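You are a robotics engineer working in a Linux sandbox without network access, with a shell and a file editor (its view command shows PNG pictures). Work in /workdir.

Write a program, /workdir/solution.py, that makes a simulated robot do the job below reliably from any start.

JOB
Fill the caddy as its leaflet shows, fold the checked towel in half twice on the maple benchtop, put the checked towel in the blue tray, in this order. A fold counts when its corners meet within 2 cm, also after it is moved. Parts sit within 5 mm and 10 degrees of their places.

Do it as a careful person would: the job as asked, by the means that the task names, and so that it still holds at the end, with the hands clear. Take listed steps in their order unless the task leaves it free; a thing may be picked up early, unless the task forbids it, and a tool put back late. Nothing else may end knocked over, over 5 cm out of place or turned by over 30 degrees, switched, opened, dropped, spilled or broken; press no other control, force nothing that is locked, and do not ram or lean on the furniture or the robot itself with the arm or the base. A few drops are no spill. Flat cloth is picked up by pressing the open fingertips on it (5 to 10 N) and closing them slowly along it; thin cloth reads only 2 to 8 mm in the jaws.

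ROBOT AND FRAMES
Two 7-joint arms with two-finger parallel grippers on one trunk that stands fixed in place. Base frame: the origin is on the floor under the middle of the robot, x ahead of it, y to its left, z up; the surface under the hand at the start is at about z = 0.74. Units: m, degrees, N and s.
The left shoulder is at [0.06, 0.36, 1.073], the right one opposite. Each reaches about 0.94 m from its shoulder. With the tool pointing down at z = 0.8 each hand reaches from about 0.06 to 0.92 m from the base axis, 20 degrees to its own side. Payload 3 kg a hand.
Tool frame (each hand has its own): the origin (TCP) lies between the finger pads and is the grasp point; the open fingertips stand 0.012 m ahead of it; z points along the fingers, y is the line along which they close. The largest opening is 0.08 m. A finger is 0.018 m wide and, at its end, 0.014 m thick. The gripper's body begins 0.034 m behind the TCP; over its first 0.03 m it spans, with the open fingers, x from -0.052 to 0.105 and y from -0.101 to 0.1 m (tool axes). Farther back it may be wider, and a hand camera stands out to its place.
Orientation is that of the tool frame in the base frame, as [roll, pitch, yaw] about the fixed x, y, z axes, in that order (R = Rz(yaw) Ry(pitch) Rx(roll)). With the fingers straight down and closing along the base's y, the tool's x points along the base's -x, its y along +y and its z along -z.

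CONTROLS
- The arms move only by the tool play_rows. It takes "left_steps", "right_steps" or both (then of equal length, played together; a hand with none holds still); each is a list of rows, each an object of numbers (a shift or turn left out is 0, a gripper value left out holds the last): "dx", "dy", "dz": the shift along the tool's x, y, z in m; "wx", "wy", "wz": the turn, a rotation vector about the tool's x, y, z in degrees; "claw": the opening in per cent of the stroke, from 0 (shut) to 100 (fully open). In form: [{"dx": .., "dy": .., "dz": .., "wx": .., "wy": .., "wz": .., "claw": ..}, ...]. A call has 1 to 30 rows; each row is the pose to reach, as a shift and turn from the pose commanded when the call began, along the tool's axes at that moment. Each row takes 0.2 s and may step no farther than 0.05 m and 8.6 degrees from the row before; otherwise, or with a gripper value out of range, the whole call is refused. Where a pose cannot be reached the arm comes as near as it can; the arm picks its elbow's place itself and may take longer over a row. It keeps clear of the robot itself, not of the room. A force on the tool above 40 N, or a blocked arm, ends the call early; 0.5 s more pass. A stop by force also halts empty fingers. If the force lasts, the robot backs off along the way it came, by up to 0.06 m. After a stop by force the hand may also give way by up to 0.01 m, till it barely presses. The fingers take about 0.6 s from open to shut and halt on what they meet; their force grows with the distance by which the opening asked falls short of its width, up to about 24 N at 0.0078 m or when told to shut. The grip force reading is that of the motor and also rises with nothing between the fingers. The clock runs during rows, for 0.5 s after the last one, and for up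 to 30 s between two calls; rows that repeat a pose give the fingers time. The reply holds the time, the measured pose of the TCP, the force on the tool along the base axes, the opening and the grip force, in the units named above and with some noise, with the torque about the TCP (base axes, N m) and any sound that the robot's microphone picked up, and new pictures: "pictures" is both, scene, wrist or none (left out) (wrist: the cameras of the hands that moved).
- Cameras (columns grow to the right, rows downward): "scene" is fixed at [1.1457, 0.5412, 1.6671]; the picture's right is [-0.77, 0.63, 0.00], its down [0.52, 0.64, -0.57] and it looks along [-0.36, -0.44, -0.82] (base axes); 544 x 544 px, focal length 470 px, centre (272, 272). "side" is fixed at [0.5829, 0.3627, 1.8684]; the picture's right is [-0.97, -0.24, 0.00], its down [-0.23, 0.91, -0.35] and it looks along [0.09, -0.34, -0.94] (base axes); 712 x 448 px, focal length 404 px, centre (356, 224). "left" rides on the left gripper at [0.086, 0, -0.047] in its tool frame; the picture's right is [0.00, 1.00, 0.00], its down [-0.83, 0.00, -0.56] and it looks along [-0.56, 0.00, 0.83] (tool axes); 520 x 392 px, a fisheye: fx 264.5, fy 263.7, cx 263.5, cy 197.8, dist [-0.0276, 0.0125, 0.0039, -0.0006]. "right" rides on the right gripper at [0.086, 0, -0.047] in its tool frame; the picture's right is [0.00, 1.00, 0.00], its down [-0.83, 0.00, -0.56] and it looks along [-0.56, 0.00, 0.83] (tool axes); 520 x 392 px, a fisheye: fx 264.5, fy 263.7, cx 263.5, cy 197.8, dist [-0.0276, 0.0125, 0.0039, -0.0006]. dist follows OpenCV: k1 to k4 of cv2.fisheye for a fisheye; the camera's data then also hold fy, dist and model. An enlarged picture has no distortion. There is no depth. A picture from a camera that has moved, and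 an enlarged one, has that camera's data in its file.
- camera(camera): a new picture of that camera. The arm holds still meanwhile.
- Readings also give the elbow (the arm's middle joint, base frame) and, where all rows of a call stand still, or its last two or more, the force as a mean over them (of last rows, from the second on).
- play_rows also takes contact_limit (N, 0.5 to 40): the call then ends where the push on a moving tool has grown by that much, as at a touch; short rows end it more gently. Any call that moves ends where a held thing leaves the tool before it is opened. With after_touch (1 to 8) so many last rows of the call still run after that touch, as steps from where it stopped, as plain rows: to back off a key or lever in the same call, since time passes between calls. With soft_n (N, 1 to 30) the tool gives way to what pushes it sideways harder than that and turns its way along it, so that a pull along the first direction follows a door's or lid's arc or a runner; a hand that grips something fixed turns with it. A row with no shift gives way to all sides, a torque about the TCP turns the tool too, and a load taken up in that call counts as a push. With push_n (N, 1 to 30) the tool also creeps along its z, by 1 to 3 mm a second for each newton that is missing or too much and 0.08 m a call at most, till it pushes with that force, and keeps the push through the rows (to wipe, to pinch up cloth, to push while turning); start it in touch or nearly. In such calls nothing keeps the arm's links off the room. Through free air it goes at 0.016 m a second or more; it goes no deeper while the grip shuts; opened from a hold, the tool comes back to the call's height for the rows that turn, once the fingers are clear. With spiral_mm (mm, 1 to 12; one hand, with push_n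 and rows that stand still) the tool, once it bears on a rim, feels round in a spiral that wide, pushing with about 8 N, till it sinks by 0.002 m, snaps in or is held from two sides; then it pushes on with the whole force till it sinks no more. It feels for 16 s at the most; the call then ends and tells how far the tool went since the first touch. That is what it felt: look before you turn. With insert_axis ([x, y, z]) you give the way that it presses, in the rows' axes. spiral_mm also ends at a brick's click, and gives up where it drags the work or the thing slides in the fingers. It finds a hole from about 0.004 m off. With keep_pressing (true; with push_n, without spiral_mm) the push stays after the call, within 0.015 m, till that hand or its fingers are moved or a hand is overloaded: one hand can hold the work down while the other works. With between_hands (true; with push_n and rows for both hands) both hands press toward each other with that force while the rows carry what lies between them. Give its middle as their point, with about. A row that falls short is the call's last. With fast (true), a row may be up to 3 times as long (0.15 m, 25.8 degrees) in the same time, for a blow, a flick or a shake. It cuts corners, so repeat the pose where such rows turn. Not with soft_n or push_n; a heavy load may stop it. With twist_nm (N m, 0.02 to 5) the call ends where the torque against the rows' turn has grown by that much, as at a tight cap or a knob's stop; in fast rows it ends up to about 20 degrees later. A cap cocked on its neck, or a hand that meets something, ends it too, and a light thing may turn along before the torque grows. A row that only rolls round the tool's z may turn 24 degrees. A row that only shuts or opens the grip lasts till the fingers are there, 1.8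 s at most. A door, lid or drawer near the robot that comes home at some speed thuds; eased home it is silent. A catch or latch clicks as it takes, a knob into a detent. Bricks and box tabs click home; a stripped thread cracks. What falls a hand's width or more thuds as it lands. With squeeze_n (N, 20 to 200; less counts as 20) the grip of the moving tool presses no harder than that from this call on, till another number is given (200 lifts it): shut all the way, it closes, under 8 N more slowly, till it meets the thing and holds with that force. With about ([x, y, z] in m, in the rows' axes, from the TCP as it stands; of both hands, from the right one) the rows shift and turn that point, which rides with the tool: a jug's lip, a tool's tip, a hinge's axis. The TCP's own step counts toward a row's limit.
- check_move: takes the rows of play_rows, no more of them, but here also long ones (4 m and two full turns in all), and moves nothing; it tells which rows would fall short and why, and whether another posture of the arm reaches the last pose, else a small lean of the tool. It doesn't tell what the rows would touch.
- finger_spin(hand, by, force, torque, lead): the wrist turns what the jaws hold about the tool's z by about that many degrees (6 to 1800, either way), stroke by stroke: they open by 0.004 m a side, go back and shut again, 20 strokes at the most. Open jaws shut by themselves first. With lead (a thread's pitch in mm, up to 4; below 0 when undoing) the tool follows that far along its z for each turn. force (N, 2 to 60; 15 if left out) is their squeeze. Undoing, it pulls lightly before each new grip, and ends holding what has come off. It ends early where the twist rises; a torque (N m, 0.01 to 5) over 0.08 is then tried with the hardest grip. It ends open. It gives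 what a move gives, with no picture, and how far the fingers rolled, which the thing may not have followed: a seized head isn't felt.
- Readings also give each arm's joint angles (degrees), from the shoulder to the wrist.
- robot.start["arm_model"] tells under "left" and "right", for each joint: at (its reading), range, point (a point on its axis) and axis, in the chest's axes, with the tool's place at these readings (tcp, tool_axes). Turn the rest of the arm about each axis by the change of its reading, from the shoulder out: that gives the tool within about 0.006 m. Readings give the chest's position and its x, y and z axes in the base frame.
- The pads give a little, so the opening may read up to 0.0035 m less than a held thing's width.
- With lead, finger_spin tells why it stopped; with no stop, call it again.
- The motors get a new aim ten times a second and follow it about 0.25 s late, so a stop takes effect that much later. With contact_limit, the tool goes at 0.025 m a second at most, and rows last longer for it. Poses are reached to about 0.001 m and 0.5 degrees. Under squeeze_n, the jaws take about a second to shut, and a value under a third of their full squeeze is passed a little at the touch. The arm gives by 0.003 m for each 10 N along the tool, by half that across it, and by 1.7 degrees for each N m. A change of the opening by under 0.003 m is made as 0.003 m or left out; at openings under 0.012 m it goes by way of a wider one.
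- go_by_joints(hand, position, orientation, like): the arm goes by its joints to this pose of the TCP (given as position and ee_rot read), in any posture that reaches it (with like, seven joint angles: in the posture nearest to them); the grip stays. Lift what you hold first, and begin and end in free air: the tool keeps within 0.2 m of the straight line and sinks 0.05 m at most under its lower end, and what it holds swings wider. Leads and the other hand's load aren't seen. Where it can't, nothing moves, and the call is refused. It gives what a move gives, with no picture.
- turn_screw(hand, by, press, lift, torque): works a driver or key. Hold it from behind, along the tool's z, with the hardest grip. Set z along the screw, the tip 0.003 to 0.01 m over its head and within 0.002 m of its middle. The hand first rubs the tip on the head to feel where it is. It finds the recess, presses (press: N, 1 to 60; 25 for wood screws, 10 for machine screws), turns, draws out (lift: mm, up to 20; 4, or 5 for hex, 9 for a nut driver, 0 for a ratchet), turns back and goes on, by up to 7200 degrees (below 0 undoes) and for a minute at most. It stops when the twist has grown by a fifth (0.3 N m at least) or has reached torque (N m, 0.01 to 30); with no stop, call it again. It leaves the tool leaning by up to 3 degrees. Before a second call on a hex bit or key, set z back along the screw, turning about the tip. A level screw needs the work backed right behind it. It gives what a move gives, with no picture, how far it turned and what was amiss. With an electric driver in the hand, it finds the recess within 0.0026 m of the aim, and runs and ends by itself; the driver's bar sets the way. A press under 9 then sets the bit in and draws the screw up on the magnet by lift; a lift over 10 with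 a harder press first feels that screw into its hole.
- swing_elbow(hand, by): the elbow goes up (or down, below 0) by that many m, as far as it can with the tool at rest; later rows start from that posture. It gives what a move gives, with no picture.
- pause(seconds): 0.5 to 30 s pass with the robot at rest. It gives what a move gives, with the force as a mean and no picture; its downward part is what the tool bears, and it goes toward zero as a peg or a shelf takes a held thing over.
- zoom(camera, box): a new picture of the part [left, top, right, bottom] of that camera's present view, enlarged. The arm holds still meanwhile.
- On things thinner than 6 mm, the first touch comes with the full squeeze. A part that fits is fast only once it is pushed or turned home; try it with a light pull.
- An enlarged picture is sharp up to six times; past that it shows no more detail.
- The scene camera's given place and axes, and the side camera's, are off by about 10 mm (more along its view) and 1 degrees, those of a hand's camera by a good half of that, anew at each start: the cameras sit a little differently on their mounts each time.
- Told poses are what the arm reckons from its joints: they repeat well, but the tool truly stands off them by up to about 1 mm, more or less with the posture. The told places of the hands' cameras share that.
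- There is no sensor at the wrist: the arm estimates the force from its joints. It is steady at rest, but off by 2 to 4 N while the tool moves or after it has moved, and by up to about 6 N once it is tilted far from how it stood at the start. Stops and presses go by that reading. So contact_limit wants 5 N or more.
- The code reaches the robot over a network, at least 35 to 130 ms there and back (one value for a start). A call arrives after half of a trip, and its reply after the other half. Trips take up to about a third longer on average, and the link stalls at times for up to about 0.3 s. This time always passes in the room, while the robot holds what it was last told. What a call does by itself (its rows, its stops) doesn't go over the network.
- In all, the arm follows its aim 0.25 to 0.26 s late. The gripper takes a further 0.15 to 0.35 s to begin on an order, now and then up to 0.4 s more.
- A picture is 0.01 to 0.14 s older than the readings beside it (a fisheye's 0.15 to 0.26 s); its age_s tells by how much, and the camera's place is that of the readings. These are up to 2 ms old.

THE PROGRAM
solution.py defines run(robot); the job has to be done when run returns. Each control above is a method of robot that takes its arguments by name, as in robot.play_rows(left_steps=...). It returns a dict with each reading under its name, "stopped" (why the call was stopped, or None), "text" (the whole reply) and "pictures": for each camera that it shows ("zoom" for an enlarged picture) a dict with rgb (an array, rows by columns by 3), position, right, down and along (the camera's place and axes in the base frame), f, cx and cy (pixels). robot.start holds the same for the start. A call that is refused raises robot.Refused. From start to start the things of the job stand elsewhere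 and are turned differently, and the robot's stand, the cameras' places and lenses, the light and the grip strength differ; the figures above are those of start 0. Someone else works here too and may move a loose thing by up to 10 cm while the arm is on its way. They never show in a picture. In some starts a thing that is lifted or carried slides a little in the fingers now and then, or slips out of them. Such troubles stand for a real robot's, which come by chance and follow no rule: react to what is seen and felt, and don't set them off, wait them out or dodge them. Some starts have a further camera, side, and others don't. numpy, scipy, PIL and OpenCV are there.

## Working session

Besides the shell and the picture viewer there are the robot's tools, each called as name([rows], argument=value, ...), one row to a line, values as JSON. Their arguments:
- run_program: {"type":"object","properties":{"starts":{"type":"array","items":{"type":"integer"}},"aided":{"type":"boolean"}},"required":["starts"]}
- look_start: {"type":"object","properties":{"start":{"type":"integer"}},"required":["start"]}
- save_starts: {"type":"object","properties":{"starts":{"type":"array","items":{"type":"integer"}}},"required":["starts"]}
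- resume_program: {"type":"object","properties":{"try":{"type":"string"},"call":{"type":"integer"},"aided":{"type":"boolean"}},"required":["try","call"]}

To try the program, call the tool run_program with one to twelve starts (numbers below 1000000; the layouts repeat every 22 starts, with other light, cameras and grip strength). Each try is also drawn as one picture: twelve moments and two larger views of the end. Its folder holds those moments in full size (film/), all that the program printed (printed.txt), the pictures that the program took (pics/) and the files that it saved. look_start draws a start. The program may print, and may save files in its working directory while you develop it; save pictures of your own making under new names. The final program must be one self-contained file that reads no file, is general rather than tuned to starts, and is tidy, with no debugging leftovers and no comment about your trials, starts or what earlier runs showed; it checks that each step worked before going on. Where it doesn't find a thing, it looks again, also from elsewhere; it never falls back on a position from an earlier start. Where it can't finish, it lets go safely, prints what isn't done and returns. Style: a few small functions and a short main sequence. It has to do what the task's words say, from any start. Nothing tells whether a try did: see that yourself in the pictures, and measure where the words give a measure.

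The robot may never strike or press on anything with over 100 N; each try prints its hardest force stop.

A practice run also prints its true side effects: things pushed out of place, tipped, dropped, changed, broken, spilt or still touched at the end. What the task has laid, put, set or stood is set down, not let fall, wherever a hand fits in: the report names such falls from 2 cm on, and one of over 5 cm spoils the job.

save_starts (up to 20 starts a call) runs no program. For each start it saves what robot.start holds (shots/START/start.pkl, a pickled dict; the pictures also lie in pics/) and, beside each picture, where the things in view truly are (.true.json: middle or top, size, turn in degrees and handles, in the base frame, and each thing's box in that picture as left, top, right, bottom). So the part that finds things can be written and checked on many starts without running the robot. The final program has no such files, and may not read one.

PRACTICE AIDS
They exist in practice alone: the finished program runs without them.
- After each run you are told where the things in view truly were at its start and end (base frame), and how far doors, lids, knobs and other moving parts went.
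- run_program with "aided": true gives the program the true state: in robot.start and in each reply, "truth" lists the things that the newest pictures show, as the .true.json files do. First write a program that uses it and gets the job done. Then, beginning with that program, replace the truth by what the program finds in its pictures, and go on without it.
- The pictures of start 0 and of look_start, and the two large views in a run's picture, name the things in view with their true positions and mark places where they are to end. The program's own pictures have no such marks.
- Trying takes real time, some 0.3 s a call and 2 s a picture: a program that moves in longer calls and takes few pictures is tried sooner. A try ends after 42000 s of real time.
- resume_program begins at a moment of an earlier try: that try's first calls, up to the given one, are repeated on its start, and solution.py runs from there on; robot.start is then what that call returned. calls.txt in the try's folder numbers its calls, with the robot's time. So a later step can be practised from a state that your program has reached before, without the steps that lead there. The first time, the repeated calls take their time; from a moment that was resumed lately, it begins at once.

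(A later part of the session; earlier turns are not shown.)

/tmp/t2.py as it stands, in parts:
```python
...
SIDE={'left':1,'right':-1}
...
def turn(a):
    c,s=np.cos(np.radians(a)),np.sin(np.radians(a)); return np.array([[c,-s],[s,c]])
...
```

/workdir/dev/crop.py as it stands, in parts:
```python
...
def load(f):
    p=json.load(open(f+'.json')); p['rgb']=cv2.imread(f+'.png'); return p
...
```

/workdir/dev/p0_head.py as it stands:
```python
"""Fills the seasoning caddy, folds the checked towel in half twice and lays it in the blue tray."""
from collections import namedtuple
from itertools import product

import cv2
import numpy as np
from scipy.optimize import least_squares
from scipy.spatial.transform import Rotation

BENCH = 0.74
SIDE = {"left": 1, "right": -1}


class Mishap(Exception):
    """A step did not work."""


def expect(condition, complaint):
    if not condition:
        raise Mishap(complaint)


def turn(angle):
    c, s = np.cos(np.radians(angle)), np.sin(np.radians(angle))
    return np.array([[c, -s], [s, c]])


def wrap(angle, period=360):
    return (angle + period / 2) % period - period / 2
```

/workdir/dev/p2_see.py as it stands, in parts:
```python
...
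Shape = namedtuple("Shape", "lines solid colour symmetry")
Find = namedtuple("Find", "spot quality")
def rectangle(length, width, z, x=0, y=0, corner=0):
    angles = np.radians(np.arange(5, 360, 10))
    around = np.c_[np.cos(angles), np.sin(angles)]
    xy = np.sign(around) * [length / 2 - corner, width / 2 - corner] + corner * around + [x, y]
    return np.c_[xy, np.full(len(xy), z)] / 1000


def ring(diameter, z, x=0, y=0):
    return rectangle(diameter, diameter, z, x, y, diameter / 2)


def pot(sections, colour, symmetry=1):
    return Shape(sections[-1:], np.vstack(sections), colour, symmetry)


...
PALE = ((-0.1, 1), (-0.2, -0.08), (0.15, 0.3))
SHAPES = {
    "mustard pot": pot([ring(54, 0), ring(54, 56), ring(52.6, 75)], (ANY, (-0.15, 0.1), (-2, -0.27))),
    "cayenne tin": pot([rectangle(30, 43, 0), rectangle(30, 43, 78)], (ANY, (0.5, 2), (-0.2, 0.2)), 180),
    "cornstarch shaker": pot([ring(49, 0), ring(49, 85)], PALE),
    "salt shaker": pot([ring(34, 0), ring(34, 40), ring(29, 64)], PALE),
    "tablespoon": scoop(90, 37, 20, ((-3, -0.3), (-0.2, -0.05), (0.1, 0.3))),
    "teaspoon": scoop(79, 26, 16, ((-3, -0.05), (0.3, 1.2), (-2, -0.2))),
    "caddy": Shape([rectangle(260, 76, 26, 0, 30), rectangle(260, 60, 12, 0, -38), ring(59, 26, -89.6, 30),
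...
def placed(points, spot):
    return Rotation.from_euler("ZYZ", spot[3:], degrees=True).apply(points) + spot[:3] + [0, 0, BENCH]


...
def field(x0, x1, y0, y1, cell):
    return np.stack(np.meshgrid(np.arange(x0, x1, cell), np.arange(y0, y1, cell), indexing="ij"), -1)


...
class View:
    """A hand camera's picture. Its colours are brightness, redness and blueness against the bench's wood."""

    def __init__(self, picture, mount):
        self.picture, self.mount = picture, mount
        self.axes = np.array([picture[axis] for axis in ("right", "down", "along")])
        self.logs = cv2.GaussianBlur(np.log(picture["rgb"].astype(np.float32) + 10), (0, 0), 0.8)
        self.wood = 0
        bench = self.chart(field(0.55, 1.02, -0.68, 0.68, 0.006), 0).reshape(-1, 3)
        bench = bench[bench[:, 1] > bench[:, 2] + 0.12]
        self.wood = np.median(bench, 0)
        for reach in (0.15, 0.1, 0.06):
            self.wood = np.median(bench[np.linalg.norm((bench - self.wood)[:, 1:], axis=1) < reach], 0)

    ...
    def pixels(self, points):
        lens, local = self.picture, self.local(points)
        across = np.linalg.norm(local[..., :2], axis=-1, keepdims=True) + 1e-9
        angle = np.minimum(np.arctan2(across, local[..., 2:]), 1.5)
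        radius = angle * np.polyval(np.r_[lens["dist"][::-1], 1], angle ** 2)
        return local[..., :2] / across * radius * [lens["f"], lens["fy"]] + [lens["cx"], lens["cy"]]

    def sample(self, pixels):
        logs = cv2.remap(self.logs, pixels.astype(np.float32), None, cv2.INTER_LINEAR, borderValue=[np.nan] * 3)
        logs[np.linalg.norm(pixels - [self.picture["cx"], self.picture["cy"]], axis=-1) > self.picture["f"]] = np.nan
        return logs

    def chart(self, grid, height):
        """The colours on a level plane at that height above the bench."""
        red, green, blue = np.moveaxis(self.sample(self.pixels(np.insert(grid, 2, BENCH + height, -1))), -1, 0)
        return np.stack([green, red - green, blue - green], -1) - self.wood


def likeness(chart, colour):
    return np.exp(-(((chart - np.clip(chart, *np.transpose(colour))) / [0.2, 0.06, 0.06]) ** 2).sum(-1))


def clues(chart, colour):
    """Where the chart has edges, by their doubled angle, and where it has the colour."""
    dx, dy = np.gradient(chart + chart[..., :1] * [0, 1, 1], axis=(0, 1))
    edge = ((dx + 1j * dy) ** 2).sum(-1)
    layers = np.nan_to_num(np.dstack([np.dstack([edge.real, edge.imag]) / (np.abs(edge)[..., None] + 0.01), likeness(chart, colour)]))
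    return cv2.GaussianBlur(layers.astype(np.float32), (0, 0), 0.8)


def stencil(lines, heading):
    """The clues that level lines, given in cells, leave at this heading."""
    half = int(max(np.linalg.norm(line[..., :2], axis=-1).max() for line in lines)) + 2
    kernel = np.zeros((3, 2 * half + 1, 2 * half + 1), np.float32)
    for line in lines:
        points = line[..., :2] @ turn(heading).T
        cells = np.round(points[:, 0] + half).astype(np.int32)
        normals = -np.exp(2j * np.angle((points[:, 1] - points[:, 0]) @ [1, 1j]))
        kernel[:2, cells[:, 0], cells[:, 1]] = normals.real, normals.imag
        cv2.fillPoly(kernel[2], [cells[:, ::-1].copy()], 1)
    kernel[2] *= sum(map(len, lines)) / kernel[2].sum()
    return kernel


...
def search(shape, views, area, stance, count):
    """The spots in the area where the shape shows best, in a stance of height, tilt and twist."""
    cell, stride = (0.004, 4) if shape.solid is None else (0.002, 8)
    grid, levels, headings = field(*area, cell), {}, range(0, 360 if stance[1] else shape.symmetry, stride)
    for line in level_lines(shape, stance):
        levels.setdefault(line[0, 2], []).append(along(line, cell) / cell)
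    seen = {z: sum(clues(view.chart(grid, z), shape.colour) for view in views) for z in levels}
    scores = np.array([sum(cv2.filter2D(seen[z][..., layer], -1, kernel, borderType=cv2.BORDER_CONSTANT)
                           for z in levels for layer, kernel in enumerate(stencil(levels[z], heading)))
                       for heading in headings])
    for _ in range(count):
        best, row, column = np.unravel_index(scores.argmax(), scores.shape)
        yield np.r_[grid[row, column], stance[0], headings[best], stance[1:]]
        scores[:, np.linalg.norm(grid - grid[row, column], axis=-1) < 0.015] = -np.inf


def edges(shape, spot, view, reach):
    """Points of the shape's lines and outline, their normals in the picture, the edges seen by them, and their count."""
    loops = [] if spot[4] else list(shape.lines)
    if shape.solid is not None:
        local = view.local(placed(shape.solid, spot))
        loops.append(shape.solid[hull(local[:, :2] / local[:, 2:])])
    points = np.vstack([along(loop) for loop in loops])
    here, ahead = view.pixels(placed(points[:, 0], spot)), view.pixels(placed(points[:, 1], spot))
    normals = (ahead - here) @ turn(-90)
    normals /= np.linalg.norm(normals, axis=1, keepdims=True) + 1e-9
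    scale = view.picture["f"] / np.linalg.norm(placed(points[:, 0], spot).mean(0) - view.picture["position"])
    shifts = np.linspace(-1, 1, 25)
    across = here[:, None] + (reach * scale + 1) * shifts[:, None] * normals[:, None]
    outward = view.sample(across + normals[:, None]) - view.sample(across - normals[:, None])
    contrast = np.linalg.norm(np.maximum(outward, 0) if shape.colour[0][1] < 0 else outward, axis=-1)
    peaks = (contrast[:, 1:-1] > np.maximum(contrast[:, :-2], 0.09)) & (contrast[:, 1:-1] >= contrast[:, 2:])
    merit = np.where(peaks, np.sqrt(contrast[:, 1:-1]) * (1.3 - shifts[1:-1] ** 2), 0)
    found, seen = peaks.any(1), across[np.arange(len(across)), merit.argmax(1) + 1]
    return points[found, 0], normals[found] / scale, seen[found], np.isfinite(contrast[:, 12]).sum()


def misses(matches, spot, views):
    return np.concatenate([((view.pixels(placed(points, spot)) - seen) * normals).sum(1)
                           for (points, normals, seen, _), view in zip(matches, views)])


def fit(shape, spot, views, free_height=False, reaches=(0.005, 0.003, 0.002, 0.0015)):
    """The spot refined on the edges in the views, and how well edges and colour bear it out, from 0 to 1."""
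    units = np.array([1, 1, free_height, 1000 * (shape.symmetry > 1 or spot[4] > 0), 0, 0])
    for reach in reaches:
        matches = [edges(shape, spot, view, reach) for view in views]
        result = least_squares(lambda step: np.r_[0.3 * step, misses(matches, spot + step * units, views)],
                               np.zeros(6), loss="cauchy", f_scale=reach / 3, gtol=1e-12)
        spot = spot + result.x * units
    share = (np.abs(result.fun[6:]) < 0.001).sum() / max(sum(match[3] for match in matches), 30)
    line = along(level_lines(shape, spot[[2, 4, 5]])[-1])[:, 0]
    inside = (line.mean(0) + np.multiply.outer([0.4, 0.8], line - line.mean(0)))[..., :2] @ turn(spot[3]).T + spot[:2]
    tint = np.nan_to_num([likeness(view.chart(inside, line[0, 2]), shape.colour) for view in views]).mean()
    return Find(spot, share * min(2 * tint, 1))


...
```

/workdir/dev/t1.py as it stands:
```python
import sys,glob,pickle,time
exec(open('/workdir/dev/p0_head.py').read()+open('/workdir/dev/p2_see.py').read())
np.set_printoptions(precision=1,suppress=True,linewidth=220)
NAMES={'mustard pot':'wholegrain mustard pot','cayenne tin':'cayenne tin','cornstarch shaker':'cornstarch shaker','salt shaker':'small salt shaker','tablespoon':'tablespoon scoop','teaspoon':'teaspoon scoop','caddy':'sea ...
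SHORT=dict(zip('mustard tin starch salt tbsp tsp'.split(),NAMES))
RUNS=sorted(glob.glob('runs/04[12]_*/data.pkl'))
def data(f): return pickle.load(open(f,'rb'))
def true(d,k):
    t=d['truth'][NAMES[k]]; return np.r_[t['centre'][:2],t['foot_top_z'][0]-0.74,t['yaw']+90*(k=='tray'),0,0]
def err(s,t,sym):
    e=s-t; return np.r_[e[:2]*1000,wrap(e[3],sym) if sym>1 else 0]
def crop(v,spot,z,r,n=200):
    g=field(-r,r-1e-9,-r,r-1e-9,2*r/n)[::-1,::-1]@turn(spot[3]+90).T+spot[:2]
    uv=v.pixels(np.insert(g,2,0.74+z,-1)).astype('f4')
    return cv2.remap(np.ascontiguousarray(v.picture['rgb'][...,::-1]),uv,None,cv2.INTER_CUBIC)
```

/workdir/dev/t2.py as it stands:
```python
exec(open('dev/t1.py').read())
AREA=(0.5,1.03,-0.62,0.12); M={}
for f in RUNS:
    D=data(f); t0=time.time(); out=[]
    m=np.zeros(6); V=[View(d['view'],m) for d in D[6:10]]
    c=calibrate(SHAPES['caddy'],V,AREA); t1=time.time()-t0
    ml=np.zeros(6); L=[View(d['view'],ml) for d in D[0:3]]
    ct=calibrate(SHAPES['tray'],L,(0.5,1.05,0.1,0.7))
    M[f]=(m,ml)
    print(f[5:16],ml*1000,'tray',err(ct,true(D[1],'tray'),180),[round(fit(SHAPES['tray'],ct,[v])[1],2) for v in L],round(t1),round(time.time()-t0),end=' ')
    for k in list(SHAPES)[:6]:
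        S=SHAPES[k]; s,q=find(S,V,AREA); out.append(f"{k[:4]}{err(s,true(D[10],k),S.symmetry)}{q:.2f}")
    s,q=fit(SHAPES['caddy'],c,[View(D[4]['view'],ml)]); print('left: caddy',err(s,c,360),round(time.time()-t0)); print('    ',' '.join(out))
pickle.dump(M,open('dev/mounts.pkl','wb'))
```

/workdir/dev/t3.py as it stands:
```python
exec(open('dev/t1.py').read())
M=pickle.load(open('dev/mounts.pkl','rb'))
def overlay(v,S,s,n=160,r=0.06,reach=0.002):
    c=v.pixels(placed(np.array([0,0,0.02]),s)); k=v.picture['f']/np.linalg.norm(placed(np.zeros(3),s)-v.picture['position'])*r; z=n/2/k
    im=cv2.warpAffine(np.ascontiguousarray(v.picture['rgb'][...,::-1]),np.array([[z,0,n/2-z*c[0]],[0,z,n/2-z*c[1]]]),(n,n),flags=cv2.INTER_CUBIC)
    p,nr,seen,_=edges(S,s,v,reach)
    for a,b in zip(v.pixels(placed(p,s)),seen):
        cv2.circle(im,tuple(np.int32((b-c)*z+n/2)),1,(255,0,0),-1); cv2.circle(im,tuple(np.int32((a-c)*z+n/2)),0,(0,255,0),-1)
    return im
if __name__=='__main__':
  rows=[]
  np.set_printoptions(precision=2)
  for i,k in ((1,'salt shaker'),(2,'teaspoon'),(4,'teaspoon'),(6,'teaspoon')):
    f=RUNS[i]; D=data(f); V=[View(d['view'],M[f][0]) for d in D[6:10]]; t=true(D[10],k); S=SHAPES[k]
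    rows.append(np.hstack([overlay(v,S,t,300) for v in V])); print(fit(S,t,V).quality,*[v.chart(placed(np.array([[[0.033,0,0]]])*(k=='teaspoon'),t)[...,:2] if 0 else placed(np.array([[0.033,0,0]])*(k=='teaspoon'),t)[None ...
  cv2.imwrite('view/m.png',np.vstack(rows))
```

View /workdir/view/m.png

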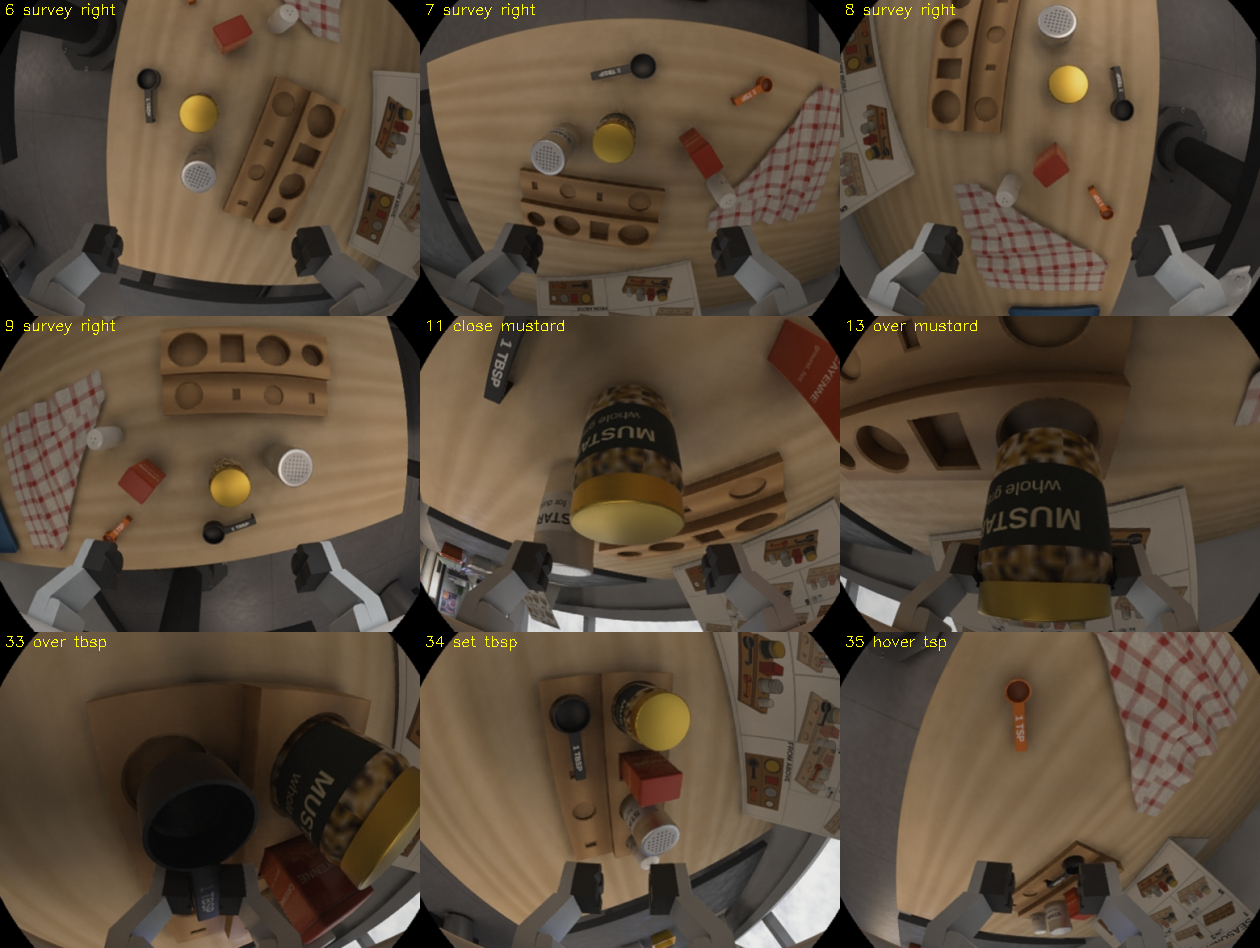

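```bash
cd /workdir; cat > dev/p1_arms.py <<'EOF'
# The arms. A pose is x, y, z, yaw, pitch and roll; at zero angles the fingers point down, the camera is toward the robot.


def rotation(pose):
    return Rotation.from_euler("ZYX", np.asarray(pose, float)[..., 3:] + [180, 0, 180], degrees=True)


def raised(pose, height):
    return np.add(pose, [0, 0, height, 0, 0, 0])


def at_height(pose, z):
    return raised(pose, z - pose[2])


def within_turn(hand, yaw):
    """The same yaw, counted within the range that the hand's wrist can turn through."""
    return wrap(yaw + 45 * SIDE[hand]) - 45 * SIDE[hand]


def spare_reach(hand, pose):
    fingers = rotation(pose).apply([0, 0, 1])
    arm = np.asarray(pose)[..., :3] - 0.207 * fingers - [0.06, 0.36 * SIDE[hand], 1.073]
    return 0.712 - np.hypot((arm * fingers).sum(-1), np.linalg.norm(np.cross(arm, fingers), axis=-1) - 0.088)


def finger(opening, side):
    """Points on a finger, in the tool's frame."""
    outline = [(0, 0.012), (0.014, 0.012), (0.014, -0.004), (0.02, -0.013), (0.026, -0.022), (0.026, -0.034)]
    return np.array([[x, side * (opening / 2 + y), z] for x in (-0.01, 0, 0.01) for y, z in outline])


def gripper(opening):
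    """Points on the fingers, the gripper's body, its camera and the wrist, in the tool's frame."""
    body = [*product((-0.019, 0, 0.019), np.linspace(-0.1, 0.1, 17), [-0.034]),
            *product((-0.024, 0.024), np.linspace(-0.1, 0.1, 11), [-0.07]),
            *product((-0.055, -0.03), (-0.018, 0, 0.018), (-0.046, -0.083, -0.12, -0.16))]
    camera = [[x, y, z] for y in (-0.014, 0, 0.014) for x, z in ((0.098, -0.049), (0.077, -0.062), (0.111, -0.07))]
    return np.vstack([finger(opening, 1), finger(opening, -1), body, camera])


class Arms:
    def __init__(self, robot):
        self.robot, self.reading, self.aims = robot, robot.start, {}
        self.mounts = {hand: np.zeros(6) for hand in SIDE}

    def call(self, control, **arguments):
        try:
            reply = getattr(self.robot, control)(**arguments)
        except self.robot.Refused as refusal:
            raise Mishap(f"{control} was refused: {refusal}")
        self.reading = {**self.reading, **reply}
        return reply

    def pose(self, hand):
        roll, pitch, yaw = self.reading[hand + "_ee_rot"]
        pose = np.r_[self.reading[hand + "_position"], within_turn(hand, yaw - 180), pitch, wrap(roll - 180)]
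        aim = self.aims.get(hand, pose)
        return np.r_[pose[:3], aim[3:]] if (rotation(aim).inv() * rotation(pose)).magnitude() < 0.035 else pose

    def width(self, hand):
        return self.reading[hand + "_gripper_width"]

    def rows(self, hand, path, opening):
        back = Rotation.from_euler("xyz", self.reading[hand + "_ee_rot"], degrees=True).inv()
        steps = np.c_[back.apply(path[:, :3] - self.pose(hand)[:3]), (back * rotation(path)).as_rotvec(degrees=True)]
        self.aims[hand] = path[-1]
        claw = {} if opening is None else {"claw": float(opening / 0.0008)}
        return [dict(zip(("dx", "dy", "dz", "wx", "wy", "wz"), step), **claw) for step in steps.tolist()]

    def move(self, routes, step=0.04, opening=None, hold=0, **feel):
        """Takes the hands through their poses together. With a contact limit, tells whether they touched something."""
        routes = {hand: np.vstack([self.pose(hand), route]) for hand, route in routes.items()}
        legs = np.abs(np.diff(list(routes.values()), axis=1))
        counts = np.maximum(np.linalg.norm(legs[..., :3], axis=-1) / step, legs[..., 3:].sum(-1) / 7.5).max(0)
        times = np.concatenate([leg + np.linspace(0, 1, int(count) + 2)[1:] for leg, count in enumerate(counts)]
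                               + [[len(counts)] * hold])
        for first in range(0, len(times), 30):
            paths = {hand: np.transpose([np.interp(times[first:first + 30], range(len(route)), c) for c in route.T])
                     for hand, route in routes.items()}
            steps = {hand + "_steps": self.rows(hand, path, opening) for hand, path in paths.items()}
            stop = self.call("play_rows", **steps, **feel)["stopped"]
            if stop:
                expect(feel and "left the tool" not in stop, stop)
                return True
            for hand, path in paths.items():
                expect(np.linalg.norm(self.pose(hand)[:3] - path[-1, :3]) < 0.015, f"the {hand} hand fell short")
        return False

    def swing(self, hand, pose, posture):
        self.aims[hand] = np.array(pose, float)
        stop = self.call("go_by_joints", hand=hand, position=self.aims[hand][:3].tolist(), like=posture,
                         orientation=rotation(pose).as_euler("xyz", degrees=True).tolist())["stopped"]
        expect(not stop, stop)

    def park(self, hand):
        self.swing(hand, [0.5, 0.45 * SIDE[hand], 1.03, 0, 0, 0], [0, 0, 0, 125, 0, 58, 0])

    def grip(self, hands, opening):
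        self.call("play_rows", **{hand + "_steps": [{"claw": float(opening / 0.0008)}] * 2 for hand in hands})

    def look(self, hand):
        pose, picture = self.pose(hand), self.call("camera", camera=hand)["pictures"][hand]
        fingers = [np.vstack([finger(self.width(hand), side), [[0.012, side * 0.07, -0.06]]]) for side in (1, -1)]
        return View(picture, self.mounts[hand], [rotation(pose).apply(points) + pose[:3] for points in fingers])

    def overlook(self, hand, y):
        """Four views straight down on a part of the bench, from different places and with the camera turned."""
        views = []
        for yaw, x, aside in ((-80, 0.72, 0.06), (0, 0.64, 0), (90, 0.72, -0.08), (170, 0.73, 0)):
            yaw, camera = -SIDE[hand] * yaw, [x, y - SIDE[hand] * aside]
            self.move({hand: [np.r_[camera + turn(yaw) @ [0.098, 0], 1.05, yaw, -30, 0]]}, opening=0.08, hold=2)
            views.append(self.look(hand))
        return views


EOF
python - <<'EOF'
s=open('dev/p2_see.py').read()
s=s.replace('''    def __init__(self, picture, mount):
''','''    def __init__(self, picture, mount, fingers):
''')
s=s.replace('''        self.wood = 0
''','''        hidden = np.linalg.norm(field(0, self.logs.shape[0], 0, self.logs.shape[1], 1) - [picture["cy"], picture["cx"]], axis=-1)
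        hidden = (hidden > picture["f"]).astype(np.uint8)
        for points in fingers:
            cv2.fillConvexPoly(hidden, cv2.convexHull(self.pixels(points).astype(np.int32)), 1)
        self.logs[cv2.dilate(hidden, np.ones((11, 11))) > 0] = np.nan
        self.wood = 0
''')
a=s.index('    def sample('); b=s.index('    def chart(')
s=s[:a]+'''    def sample(self, pixels):
        return cv2.remap(self.logs, pixels.astype(np.float32), None, cv2.INTER_LINEAR, borderValue=[np.nan] * 3)

'''+s[b:]
a=s.index('def clues('); b=s.index('def stencil(')
s=s[:a]+'''def clues(charts, colour):
    """Where the charts have edges, by their doubled angle, and where they have the colour."""
    dx, dy = np.gradient(charts + charts[..., :1] * [0, 1, 1], axis=(1, 2))
    edge = np.stack([(dx ** 2 - dy ** 2).sum(-1), (2 * dx * dy).sum(-1)])
    layers = np.array([*edge / (np.hypot(*edge) + 0.01), likeness(charts, colour)], np.float32)
    layers = np.nansum(layers, 1) / np.maximum(np.isfinite(layers).sum(1), len(charts) / 2)
    return [cv2.GaussianBlur(layer, (0, 0), 0.8) for layer in layers.astype(np.float32)]


'''+s[b:]
s=s.replace("seen = {z: sum(clues(view.chart(grid, z), shape.colour) for view in views) for z in levels}","seen = {z: clues(np.array([view.chart(grid, z) for view in views]), shape.colour) for z in levels}")
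s=s.replace('''cv2.filter2D(seen[z][..., layer], -1, kernel, borderType=cv2.BORDER_CONSTANT)
                           for z in levels for layer, kernel in enumerate(stencil(levels[z], heading)))''','''cv2.filter2D(layer, -1, kernel, borderType=cv2.BORDER_CONSTANT)
                           for z in levels for layer, kernel in zip(seen[z], stencil(levels[z], heading)))''')
s=s.replace('''    tint = np.nan_to_num([likeness(view.chart(inside, line[0, 2]), shape.colour) for view in views]).mean()
    return Find(spot, share * min(2 * tint, 1))''','''    tint = np.array([likeness(view.chart(inside, line[0, 2]), shape.colour) for view in views])
    return Find(spot, share * min(2 * np.nansum(tint) / max(np.isfinite(tint).sum(), 20), 1))''')
s=s.replace('((-3, -0.05), (0.3, 1.2), (-2, -0.2))','((-3, 0.1), (0.25, 1.2), (-2, -0.15))')
s=s.replace("if shape.colour[0][1] < 0 else","if shape.colour[0][1] < 0.2 else")
open('dev/p2_see.py','w').write(s)
s=open('dev/t1.py').read()
s=s.replace("+open('/workdir/dev/p2_see.py').read())","+open('/workdir/dev/p1_arms.py').read()+open('/workdir/dev/p2_see.py').read())")
s+='''
def view(d,m,w=0.08):
    R=Rotation.from_euler('xyz',d['rot'],degrees=True); w=d.get('width',w)
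    return View(d['view'],m,[R.apply(np.vstack([finger(w,s),[[0.012,s*0.07,-0.06]]]))+d['pos'] for s in(1,-1)])
'''
open('dev/t1.py','w').write(s)
for f in('dev/t2.py','dev/t3.py'):
    s=open(f).read().replace("View(d['view'],","view(d,").replace("View(D[4]['view'],","view(D[4],"); open(f,'w').write(s)
EOF
python - <<'EOF'
exec(open('dev/t1.py').read())
M=pickle.load(open('dev/mounts.pkl','rb'))
ims=[]
for f in RUNS[0],RUNS[4],RUNS[8]:
  D=data(f)
  for i,w in ((7,.08),(13,.0524),(-6,.028)):
    v=view(D[i],M[f][0],w); im=v.picture['rgb'][...,::-1].copy(); im[np.isnan(v.logs[...,0]),1]=160; ims.append(im[190:])
cv2.imwrite('view/m.png',np.vstack([np.hstack(ims[i:i+3]) for i in (0,3,6)]))
EOF
```

```text
(no output)
```

View /workdir/view/m.png

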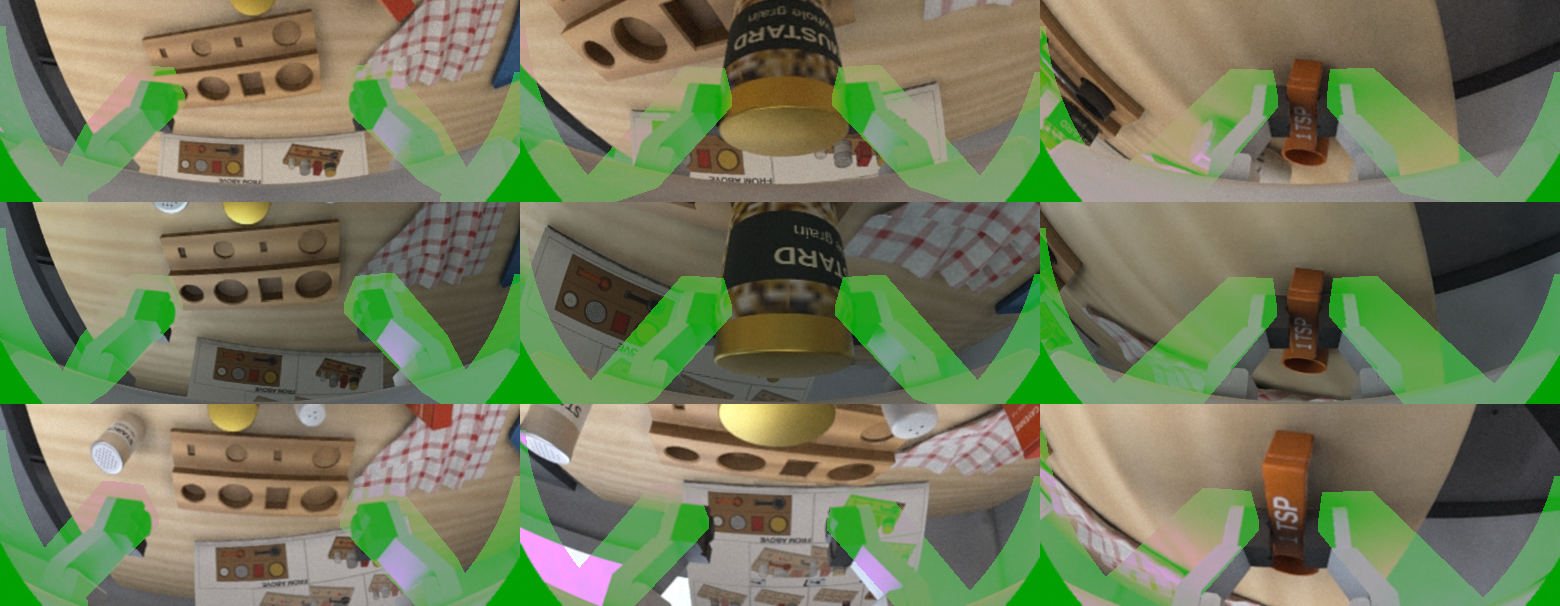

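```bash
cd /workdir; python dev/t2.py 2>&1 | sed 's/np.float64//g' | grep -v '^04' ; cat > dev/t4.py <<'EOF'
exec(open('dev/t1.py').read())
M=pickle.load(open('dev/mounts.pkl','rb'))
W={'mustard':.054,'tin':.03,'starch':.049,'salt':.034,'tbsp':.012,'tsp':.012}
from collections import defaultdict
E=defaultdict(list); rng=np.random.default_rng(0)
for f in RUNS:
    D=data(f)
    for d in D[10:]:
        k=d['k']
        if k is None or d['truth'][NAMES[SHORT[k]]]['tilt']>8: continue
        w=W[k]+{'hover':.016,'close':.016,'grip':0,'over':0,'set':.008}[d['tag']]
        v=view(d,M[f][0],w); S=SHAPES[SHORT[k]]; t=true(d,SHORT[k]); t[2]=d['truth'][NAMES[SHORT[k]]]['centre'][2]-0.74-S.lines[0][0,2]/2-(0.002 if k=='salt' else 0.0005 if k in('mustard','starch') else 0)
        free=d['tag'] in('over','set')
        s,q=fit(S,t+np.r_[rng.normal(0,0.001,2),0,rng.normal(0,1.5),0,0],[v],free)
        yaw=d['rot'][2]-180; e=err(s,t,S.symmetry); e[:2]=e[:2]@turn(yaw)
        E[k,d['tag']].append(np.r_[e,(s[2]-t[2])*1000,q*100])
        if d['tag'] in('over',):
            c=true(d,'caddy'); s2,q=fit(SHAPES['caddy'],c,[v]); e=np.r_[(placed(((t[:2]-c[:2])@turn(c[3])).tolist()+[0],s2)[:2]-t[:2])@turn(yaw)*1000,s2[3]-c[3]]; E[k,'seat'].append(np.r_[e,0,q*100])
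for key in sorted(E):
    e=np.array(E[key]); print(f'{key[0]:8}{key[1]:6}',len(e),'mean',e.mean(0),'sd',e.std(0),'max',np.abs(e-e.mean(0)).max(0)[:4],'minq',np.sort(e[:,4])[:2])
EOF
python dev/t4.py
```

```text
     must[ 0.3 -1.   0. ]0.60 caye[ 0.1 -0.6  2.7]0.61 corn[-0.7 -0.9  0. ]0.60 salt[ 0.2 -0.   0. ]0.80 tabl[ 1.4 -0.7 -0.7]0.45 teas[ 2.9 -1.4  1.9]0.26
     must[1. 1. 0.]0.66 caye[-1.4  1.3 -1.8]0.54 corn[ 0.9 -0.5  0. ]0.62 salt[-1.5  2.2  0. ]0.69 tabl[ 1.6 -0.8 -0.9]0.43 teas[ 95.7 103.3 158.1]0.28
     must[0.2 0.5 0. ]0.57 caye[-0.7 -0.8 -1.1]0.76 corn[ 0.7 -0.6  0. ]0.57 salt[ 0.4 -0.   0. ]0.89 tabl[ 0.5 -1.2 -1.5]0.44 teas[  4.1 -10.9   1.6]0.31
     must[0.6 0.4 0. ]0.58 caye[ 0.4  0.4 -0.5]0.69 corn[ 0.4 -0.9  0. ]0.60 salt[0.1 0.6 0. ]0.92 tabl[-0.3  1.7 -0.9]0.47 teas[ 2.7 -0.2  0.3]0.37
     must[-0.7 -0.1  0. ]0.72 caye[-1.9  0.3  0.8]0.66 corn[-0.7 -0.8  0. ]0.51 salt[-0.9  0.1  0. ]0.82 tabl[-1.2 -0.3  1.2]0.56 teas[-1.4 -0.6  3.8]0.37
     must[-0.6 -0.9  0. ]0.68 caye[0.8 0.5 2. ]0.60 corn[ 0.4 -1.6  0. ]0.57 salt[0.3 0.4 0. ]0.74 tabl[ 0.1 -1.  -2.3]0.39 teas[  3.7 -11.    2.9]0.31
     must[ 0.2 -0.4  0. ]0.62 caye[-0.2 -0.1 -0.4]0.63 corn[ 0.1 -1.8  0. ]0.75 salt[-0.4  0.1  0. ]0.86 tabl[ 0.4 -0.5 -1.8]0.46 teas[ 111.1   18.8 -168.1]0.27
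     must[-0.2  0.8  0. ]0.68 caye[-0.4  1.7 -0.8]0.76 corn[-0.8 -0.2  0. ]0.79 salt[0.2 1.1 0. ]0.82 tabl[ 0.7  1.5 -1.4]0.45 teas[ 84.4  65.1 144.9]0.23
     must[-0.3  1.   0. ]0.63 caye[ 0.4 -0.2 -0.3]0.60 corn[-0.5 -1.   0. ]0.67 salt[0.6 0.4 0. ]0.82 tabl[ 1.4  0.3 -1.8]0.42 teas[ 2.1 -2.1  2.4]0.22
     must[-0.4  0.1  0. ]0.63 caye[ 0.8 -0.2  0.4]0.76 corn[ 0.1 -1.5  0. ]0.60 salt[1.6 0.8 0. ]0.71 tabl[ 0.9 -0.6 -1.4]0.49 teas[ -0.9 -16.2 176.1]0.17
mustard close  11 mean [ 3.7  0.3  0.   0.  84.3] sd [0.8 0.9 0.  0.  4. ] max [1.5 1.3 0.  0. ] minq [77.6 80.6]
mustard grip   11 mean [ 4.2  0.2  0.   0.  50.9] sd [ 3.   0.9  0.   0.  20.5] max [5.7 2.1 0.  0. ] minq [ 9.8 23.4]
mustard hover  11 mean [ 0.2  0.1  0.   0.  77.4] sd [0.4 0.8 0.  0.  5. ] max [0.8 1.1 0.  0. ] minq [68.3 71.4]
mustard over   11 mean [ 1.9  0.2  0.   1.  54. ] sd [ 1.8  0.7  0.   1.5 33.9] max [3.2 1.9 0.  3.3] minq [0.  0.6]
mustard seat   11 mean [-0.1  0.5  0.1  0.  22.6] sd [ 1.1  0.9  0.5  0.  30.2] max [2.2 2.3 0.7 0. ] minq [0. 0.]
mustard set    10 mean [ 4.   0.3  0.  -4.5 84.6] sd [0.5 0.7 0.  0.7 3.4] max [1.1 1.3 0.  1.4] minq [79.5 81.4]
salt    close  10 mean [ 2.4 -0.1  0.   0.  59.8] sd [1.2 0.7 0.  0.  6.2] max [2.  1.6 0.  0. ] minq [51.9 52.8]
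salt    grip   10 mean [ 2.9  0.   0.   0.  35.5] sd [ 1.7  0.8  0.   0.  26.2] max [3.3 1.6 0.  0. ] minq [0.  0.1]
salt    hover  10 mean [ 1.  -0.1  0.   0.  88.1] sd [0.7 0.7 0.  0.  5. ] max [1.5 1.1 0.  0. ] minq [76.1 83. ]
salt    over   9 mean [-0.4  0.2  0.   2.8 46.8] sd [ 1.   0.7  0.   0.6 37.1] max [1.9 1.3 0.  1.3] minq [1.1 5.9]
salt    seat   9 mean [ 0.2  0.5  0.2  0.  56.1] sd [1.  0.7 0.4 0.  6.7] max [1.7 1.  0.5 0. ] minq [44.3 50. ]
salt    set    9 mean [-0.7  0.2  0.   2.8 86.1] sd [1.1 0.6 0.  1.  3.9] max [2.1 1.2 0.  2.1] minq [79.2 81.7]
starch  close  10 mean [ 2.5  0.1  0.   0.  81.8] sd [1.1 0.6 0.  0.  7.4] max [2.2 1.2 0.  0. ] minq [68.6 71.7]
starch  grip   10 mean [ 3.2 -0.   0.   0.  21.8] sd [ 2.4  0.7  0.   0.  21. ] max [6.1 1.1 0.  0. ] minq [1.2 1.7]
starch  hover  10 mean [ 1. -0.  0.  0. 78.] sd [1.  1.  0.  0.  6.2] max [2.4 2.4 0.  0. ] minq [67.9 69.2]
starch  over   9 mean [ 1.1 -0.   0.   2.3 44.4] sd [ 1.1  0.6  0.   0.4 40.3] max [2.4 1.1 0.  0.8] minq [0.5 3.3]
starch  seat   9 mean [ 0.3 -0.   0.1  0.  53.9] sd [ 0.9  0.7  0.4  0.  19.7] max [2.2 1.4 0.6 0. ] minq [ 0.  53.2]
starch  set    9 mean [ 1.9 -0.1  0.  -1.1 87.6] sd [1.2 0.6 0.  0.8 2.1] max [2.2 0.9 0.  1.6] minq [84.9 86.2]
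tbsp    close  11 mean [ 1.7  0.2 -0.2  0.  77.2] sd [1.2 0.8 0.6 0.  6.1] max [2.1 1.2 1.1 0. ] minq [67.  67.3]
tbsp    grip   10 mean [ 2.8  0.4  0.1  0.  65. ] sd [ 1.9  0.8  0.6  0.  30.5] max [3.6 1.4 1.1 0. ] minq [0.  8.8]
tbsp    hover  11 mean [-0.9  0.1  0.2  0.  61.5] sd [0.7 0.7 0.4 0.  4. ] max [1.2 1.3 0.6 0. ] minq [55.2 56. ]
tbsp    over   10 mean [ 1.4  0.6 -0.4 -0.2 75.5] sd [1.9 0.9 1.  1.9 4.6] max [4.  2.3 2.7 3.1] minq [63.9 72.6]
tbsp    seat   10 mean [ 0.6  0.4  0.2  0.  25.4] sd [ 0.8  0.6  0.4  0.  31.2] max [1.7 1.4 0.8 0. ] minq [0. 0.]
tbsp    set    10 mean [ 4.3 -0.8  0.5 -7.8 70.3] sd [ 6.9  1.2  1.  13.4  4.4] max [12.1  2.5  2.1 24.9] minq [62.7 65.7]
tin     close  10 mean [ 1.4  0.2  0.1  0.  96.6] sd [0.9 0.4 0.6 0.  3.5] max [2.3 0.7 1.3 0. ] minq [89.3 90.9]
tin     grip   10 mean [ 3.3  0.1 -0.   0.   7.1] sd [ 1.2  0.7  0.6  0.  11.6] max [2.1 1.1 1.1 0. ] minq [0. 0.]
tin     hover  10 mean [ 0.4  0.1 -0.1  0.  89.5] sd [0.8 0.4 0.3 0.  8.5] max [2.1 0.8 0.5 0. ] minq [72.7 76. ]
tin     over   10 mean [ 2.6 -0.  -0.2  0.3  0.4] sd [0.8 0.6 0.7 0.4 0.9] max [1.5 1.3 1.4 0.8] minq [0. 0.]
tin     seat   10 mean [ 0.1  0.3  0.2  0.  75.4] sd [0.7 0.7 0.4 0.  3.4] max [1.1 1.4 0.6 0. ] minq [70.4 71.2]
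tin     set    10 mean [ 0.6 -0.1  0.1 -0.8 78.1] sd [ 0.8  0.7  0.5  0.7 10. ] max [1.8 1.2 1.2 1.4] minq [52.9 66.6]
tsp     close  10 mean [ 0.8  0.5  0.6  0.  70.8] sd [1.1 0.8 0.6 0.  6.2] max [1.9 1.3 1.4 0. ] minq [60.2 64.7]
tsp     grip   10 mean [ 2.   0.2  0.   0.  42.6] sd [ 1.4  1.4  2.6  0.  21.4] max [2.5 3.3 7.5 0. ] minq [12.5 19.3]
tsp     hover  10 mean [-0.4  0.6 -0.3  0.  52. ] sd [2.1 0.7 0.5 0.  5.8] max [4.3 1.4 1.2 0. ] minq [39.  47.2]
tsp     over   10 mean [11.6 -0.4  0.4 -4.6 41.4] sd [10.   1.1  2.1  3.2 21. ] max [15.3  2.   6.   5.6] minq [20.2 21. ]
tsp     seat   10 mean [ 0.5  0.1  0.2  0.  50.1] sd [ 0.9  0.6  0.4  0.  17.2] max [1.4 1.1 0.7 0. ] minq [17.3 27. ]
tsp     set    10 mean [-0.8  1.3 -0.8 -8.8 51.2] sd [ 4.2  1.6  3.3 17.9 11.1] max [ 7.3  3.5  6.5 27.9] minq [39.8 39.8]
```

```bash
cd /workdir; cat > dev/t5.py <<'EOF'
exec(open('dev/t1.py').read())
M=pickle.load(open('dev/mounts.pkl','rb'))
W={'mustard':.054,'tin':.03,'starch':.049,'salt':.034,'tbsp':.012,'tsp':.012}
H={'mustard':.076,'tin':.078,'starch':.086,'salt':.068,'tbsp':.02,'tsp':.016}
def sc(p,k):
    rim=ring(p[0],p[1],p[2]); return Shape([rim,rectangle(p[3],p[4],p[5],p[6])],np.vstack([rim,ring(p[7],0,p[2])]),SHAPES[SHORT[k]].colour,360)
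MK={'mustard':(lambda p:pot([ring(p[0],0),ring(p[1],56),ring(p[2],p[3])],PALE),[54,54,52.6,75]),
'tin':(lambda p:pot([rectangle(p[0],p[1],0),rectangle(p[2],p[3],p[4])],PALE,180),[30,43,30,43,78]),
'starch':(lambda p:pot([ring(p[0],0),ring(p[1],p[2])],PALE),[49,49,85]),
'salt':(lambda p:pot([ring(p[0],0),ring(p[1],40),ring(p[2],p[3])],PALE),[34,34,29,64]),
'tbsp':(lambda p:sc(p,'tbsp'),[37,20,-26.5,53,12,20,18.5,37]),'tsp':(lambda p:sc(p,'tsp'),[26,16,-26.5,53,12,16,13,26])}
for k,(mk,p) in MK.items():
    VS=[]
    for f in RUNS:
        D=data(f)
        for i,d in enumerate(D):
            if (d['k']==k and d['tag'] in('hover','close','set')) or i in(7,8):
                dd=D[10] if i<10 else d; t=dd['truth'][NAMES[SHORT[k]]]
                if t['tilt']>3: continue
                s=true(dd,SHORT[k]); s[2]=0 if s[2]<0.003 else 0.006
                VS.append((view(d,M[f][0],0.08 if i<10 else W[k]+.016),s))
    p=np.array(p,float)
    for it in range(4):
        S=mk(p); ms=[edges(S,s,v,0.003 if it<2 else 0.002) for v,s in VS]
        # parametrise matched points by their offsets under parameter change (nearest model point)
        def pts(S): return np.vstack([l for l in S.lines]+[S.solid])
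        P0=pts(S); J=[(pts(mk(p+np.eye(len(p))[i]))-P0) for i in range(len(p))]
        A=[];r=[]
        for m,(v,s) in zip(ms,VS):
            if len(m[0])<5: continue
            d=np.linalg.norm(m[0][:,None]-P0[None],axis=-1); w=1/(d+1e-4)**4; w/=w.sum(1,keepdims=True)
            r0=misses([m],s,[v]); r.append(r0); A.append(np.transpose([misses([(m[0]+w@j,)+m[1:]],s,[v])-r0 for j in J]))
        A=np.vstack(A); r=np.concatenate(r)
        x=least_squares(lambda x:np.r_[A@x+r,x*3e-4]*1000,np.zeros(len(p)),loss='cauchy',f_scale=1).x; p+=x
    print(k,p,np.median(np.abs(A@x+r))*1000)
EOF
python dev/t5.py
```

```text
mustard [51.3 53.3 50.  76.7] 0.6084034507367283
tin [27.8 40.8 29.6 41.8 78.1] 0.5366696489667611
starch [47.6 47.4 86.5] 0.650191634214611
salt [33.1 34.6 28.7 66.2] 0.5443769322185333
tbsp [ 33.7  21.2 -26.8  58.1  12.6  18.3  16.8  34.9] 0.5307722546525752
tsp [ 22.   17.4 -26.4  60.7  14.5  11.5  11.4  23.5] 0.6218243477158121
```

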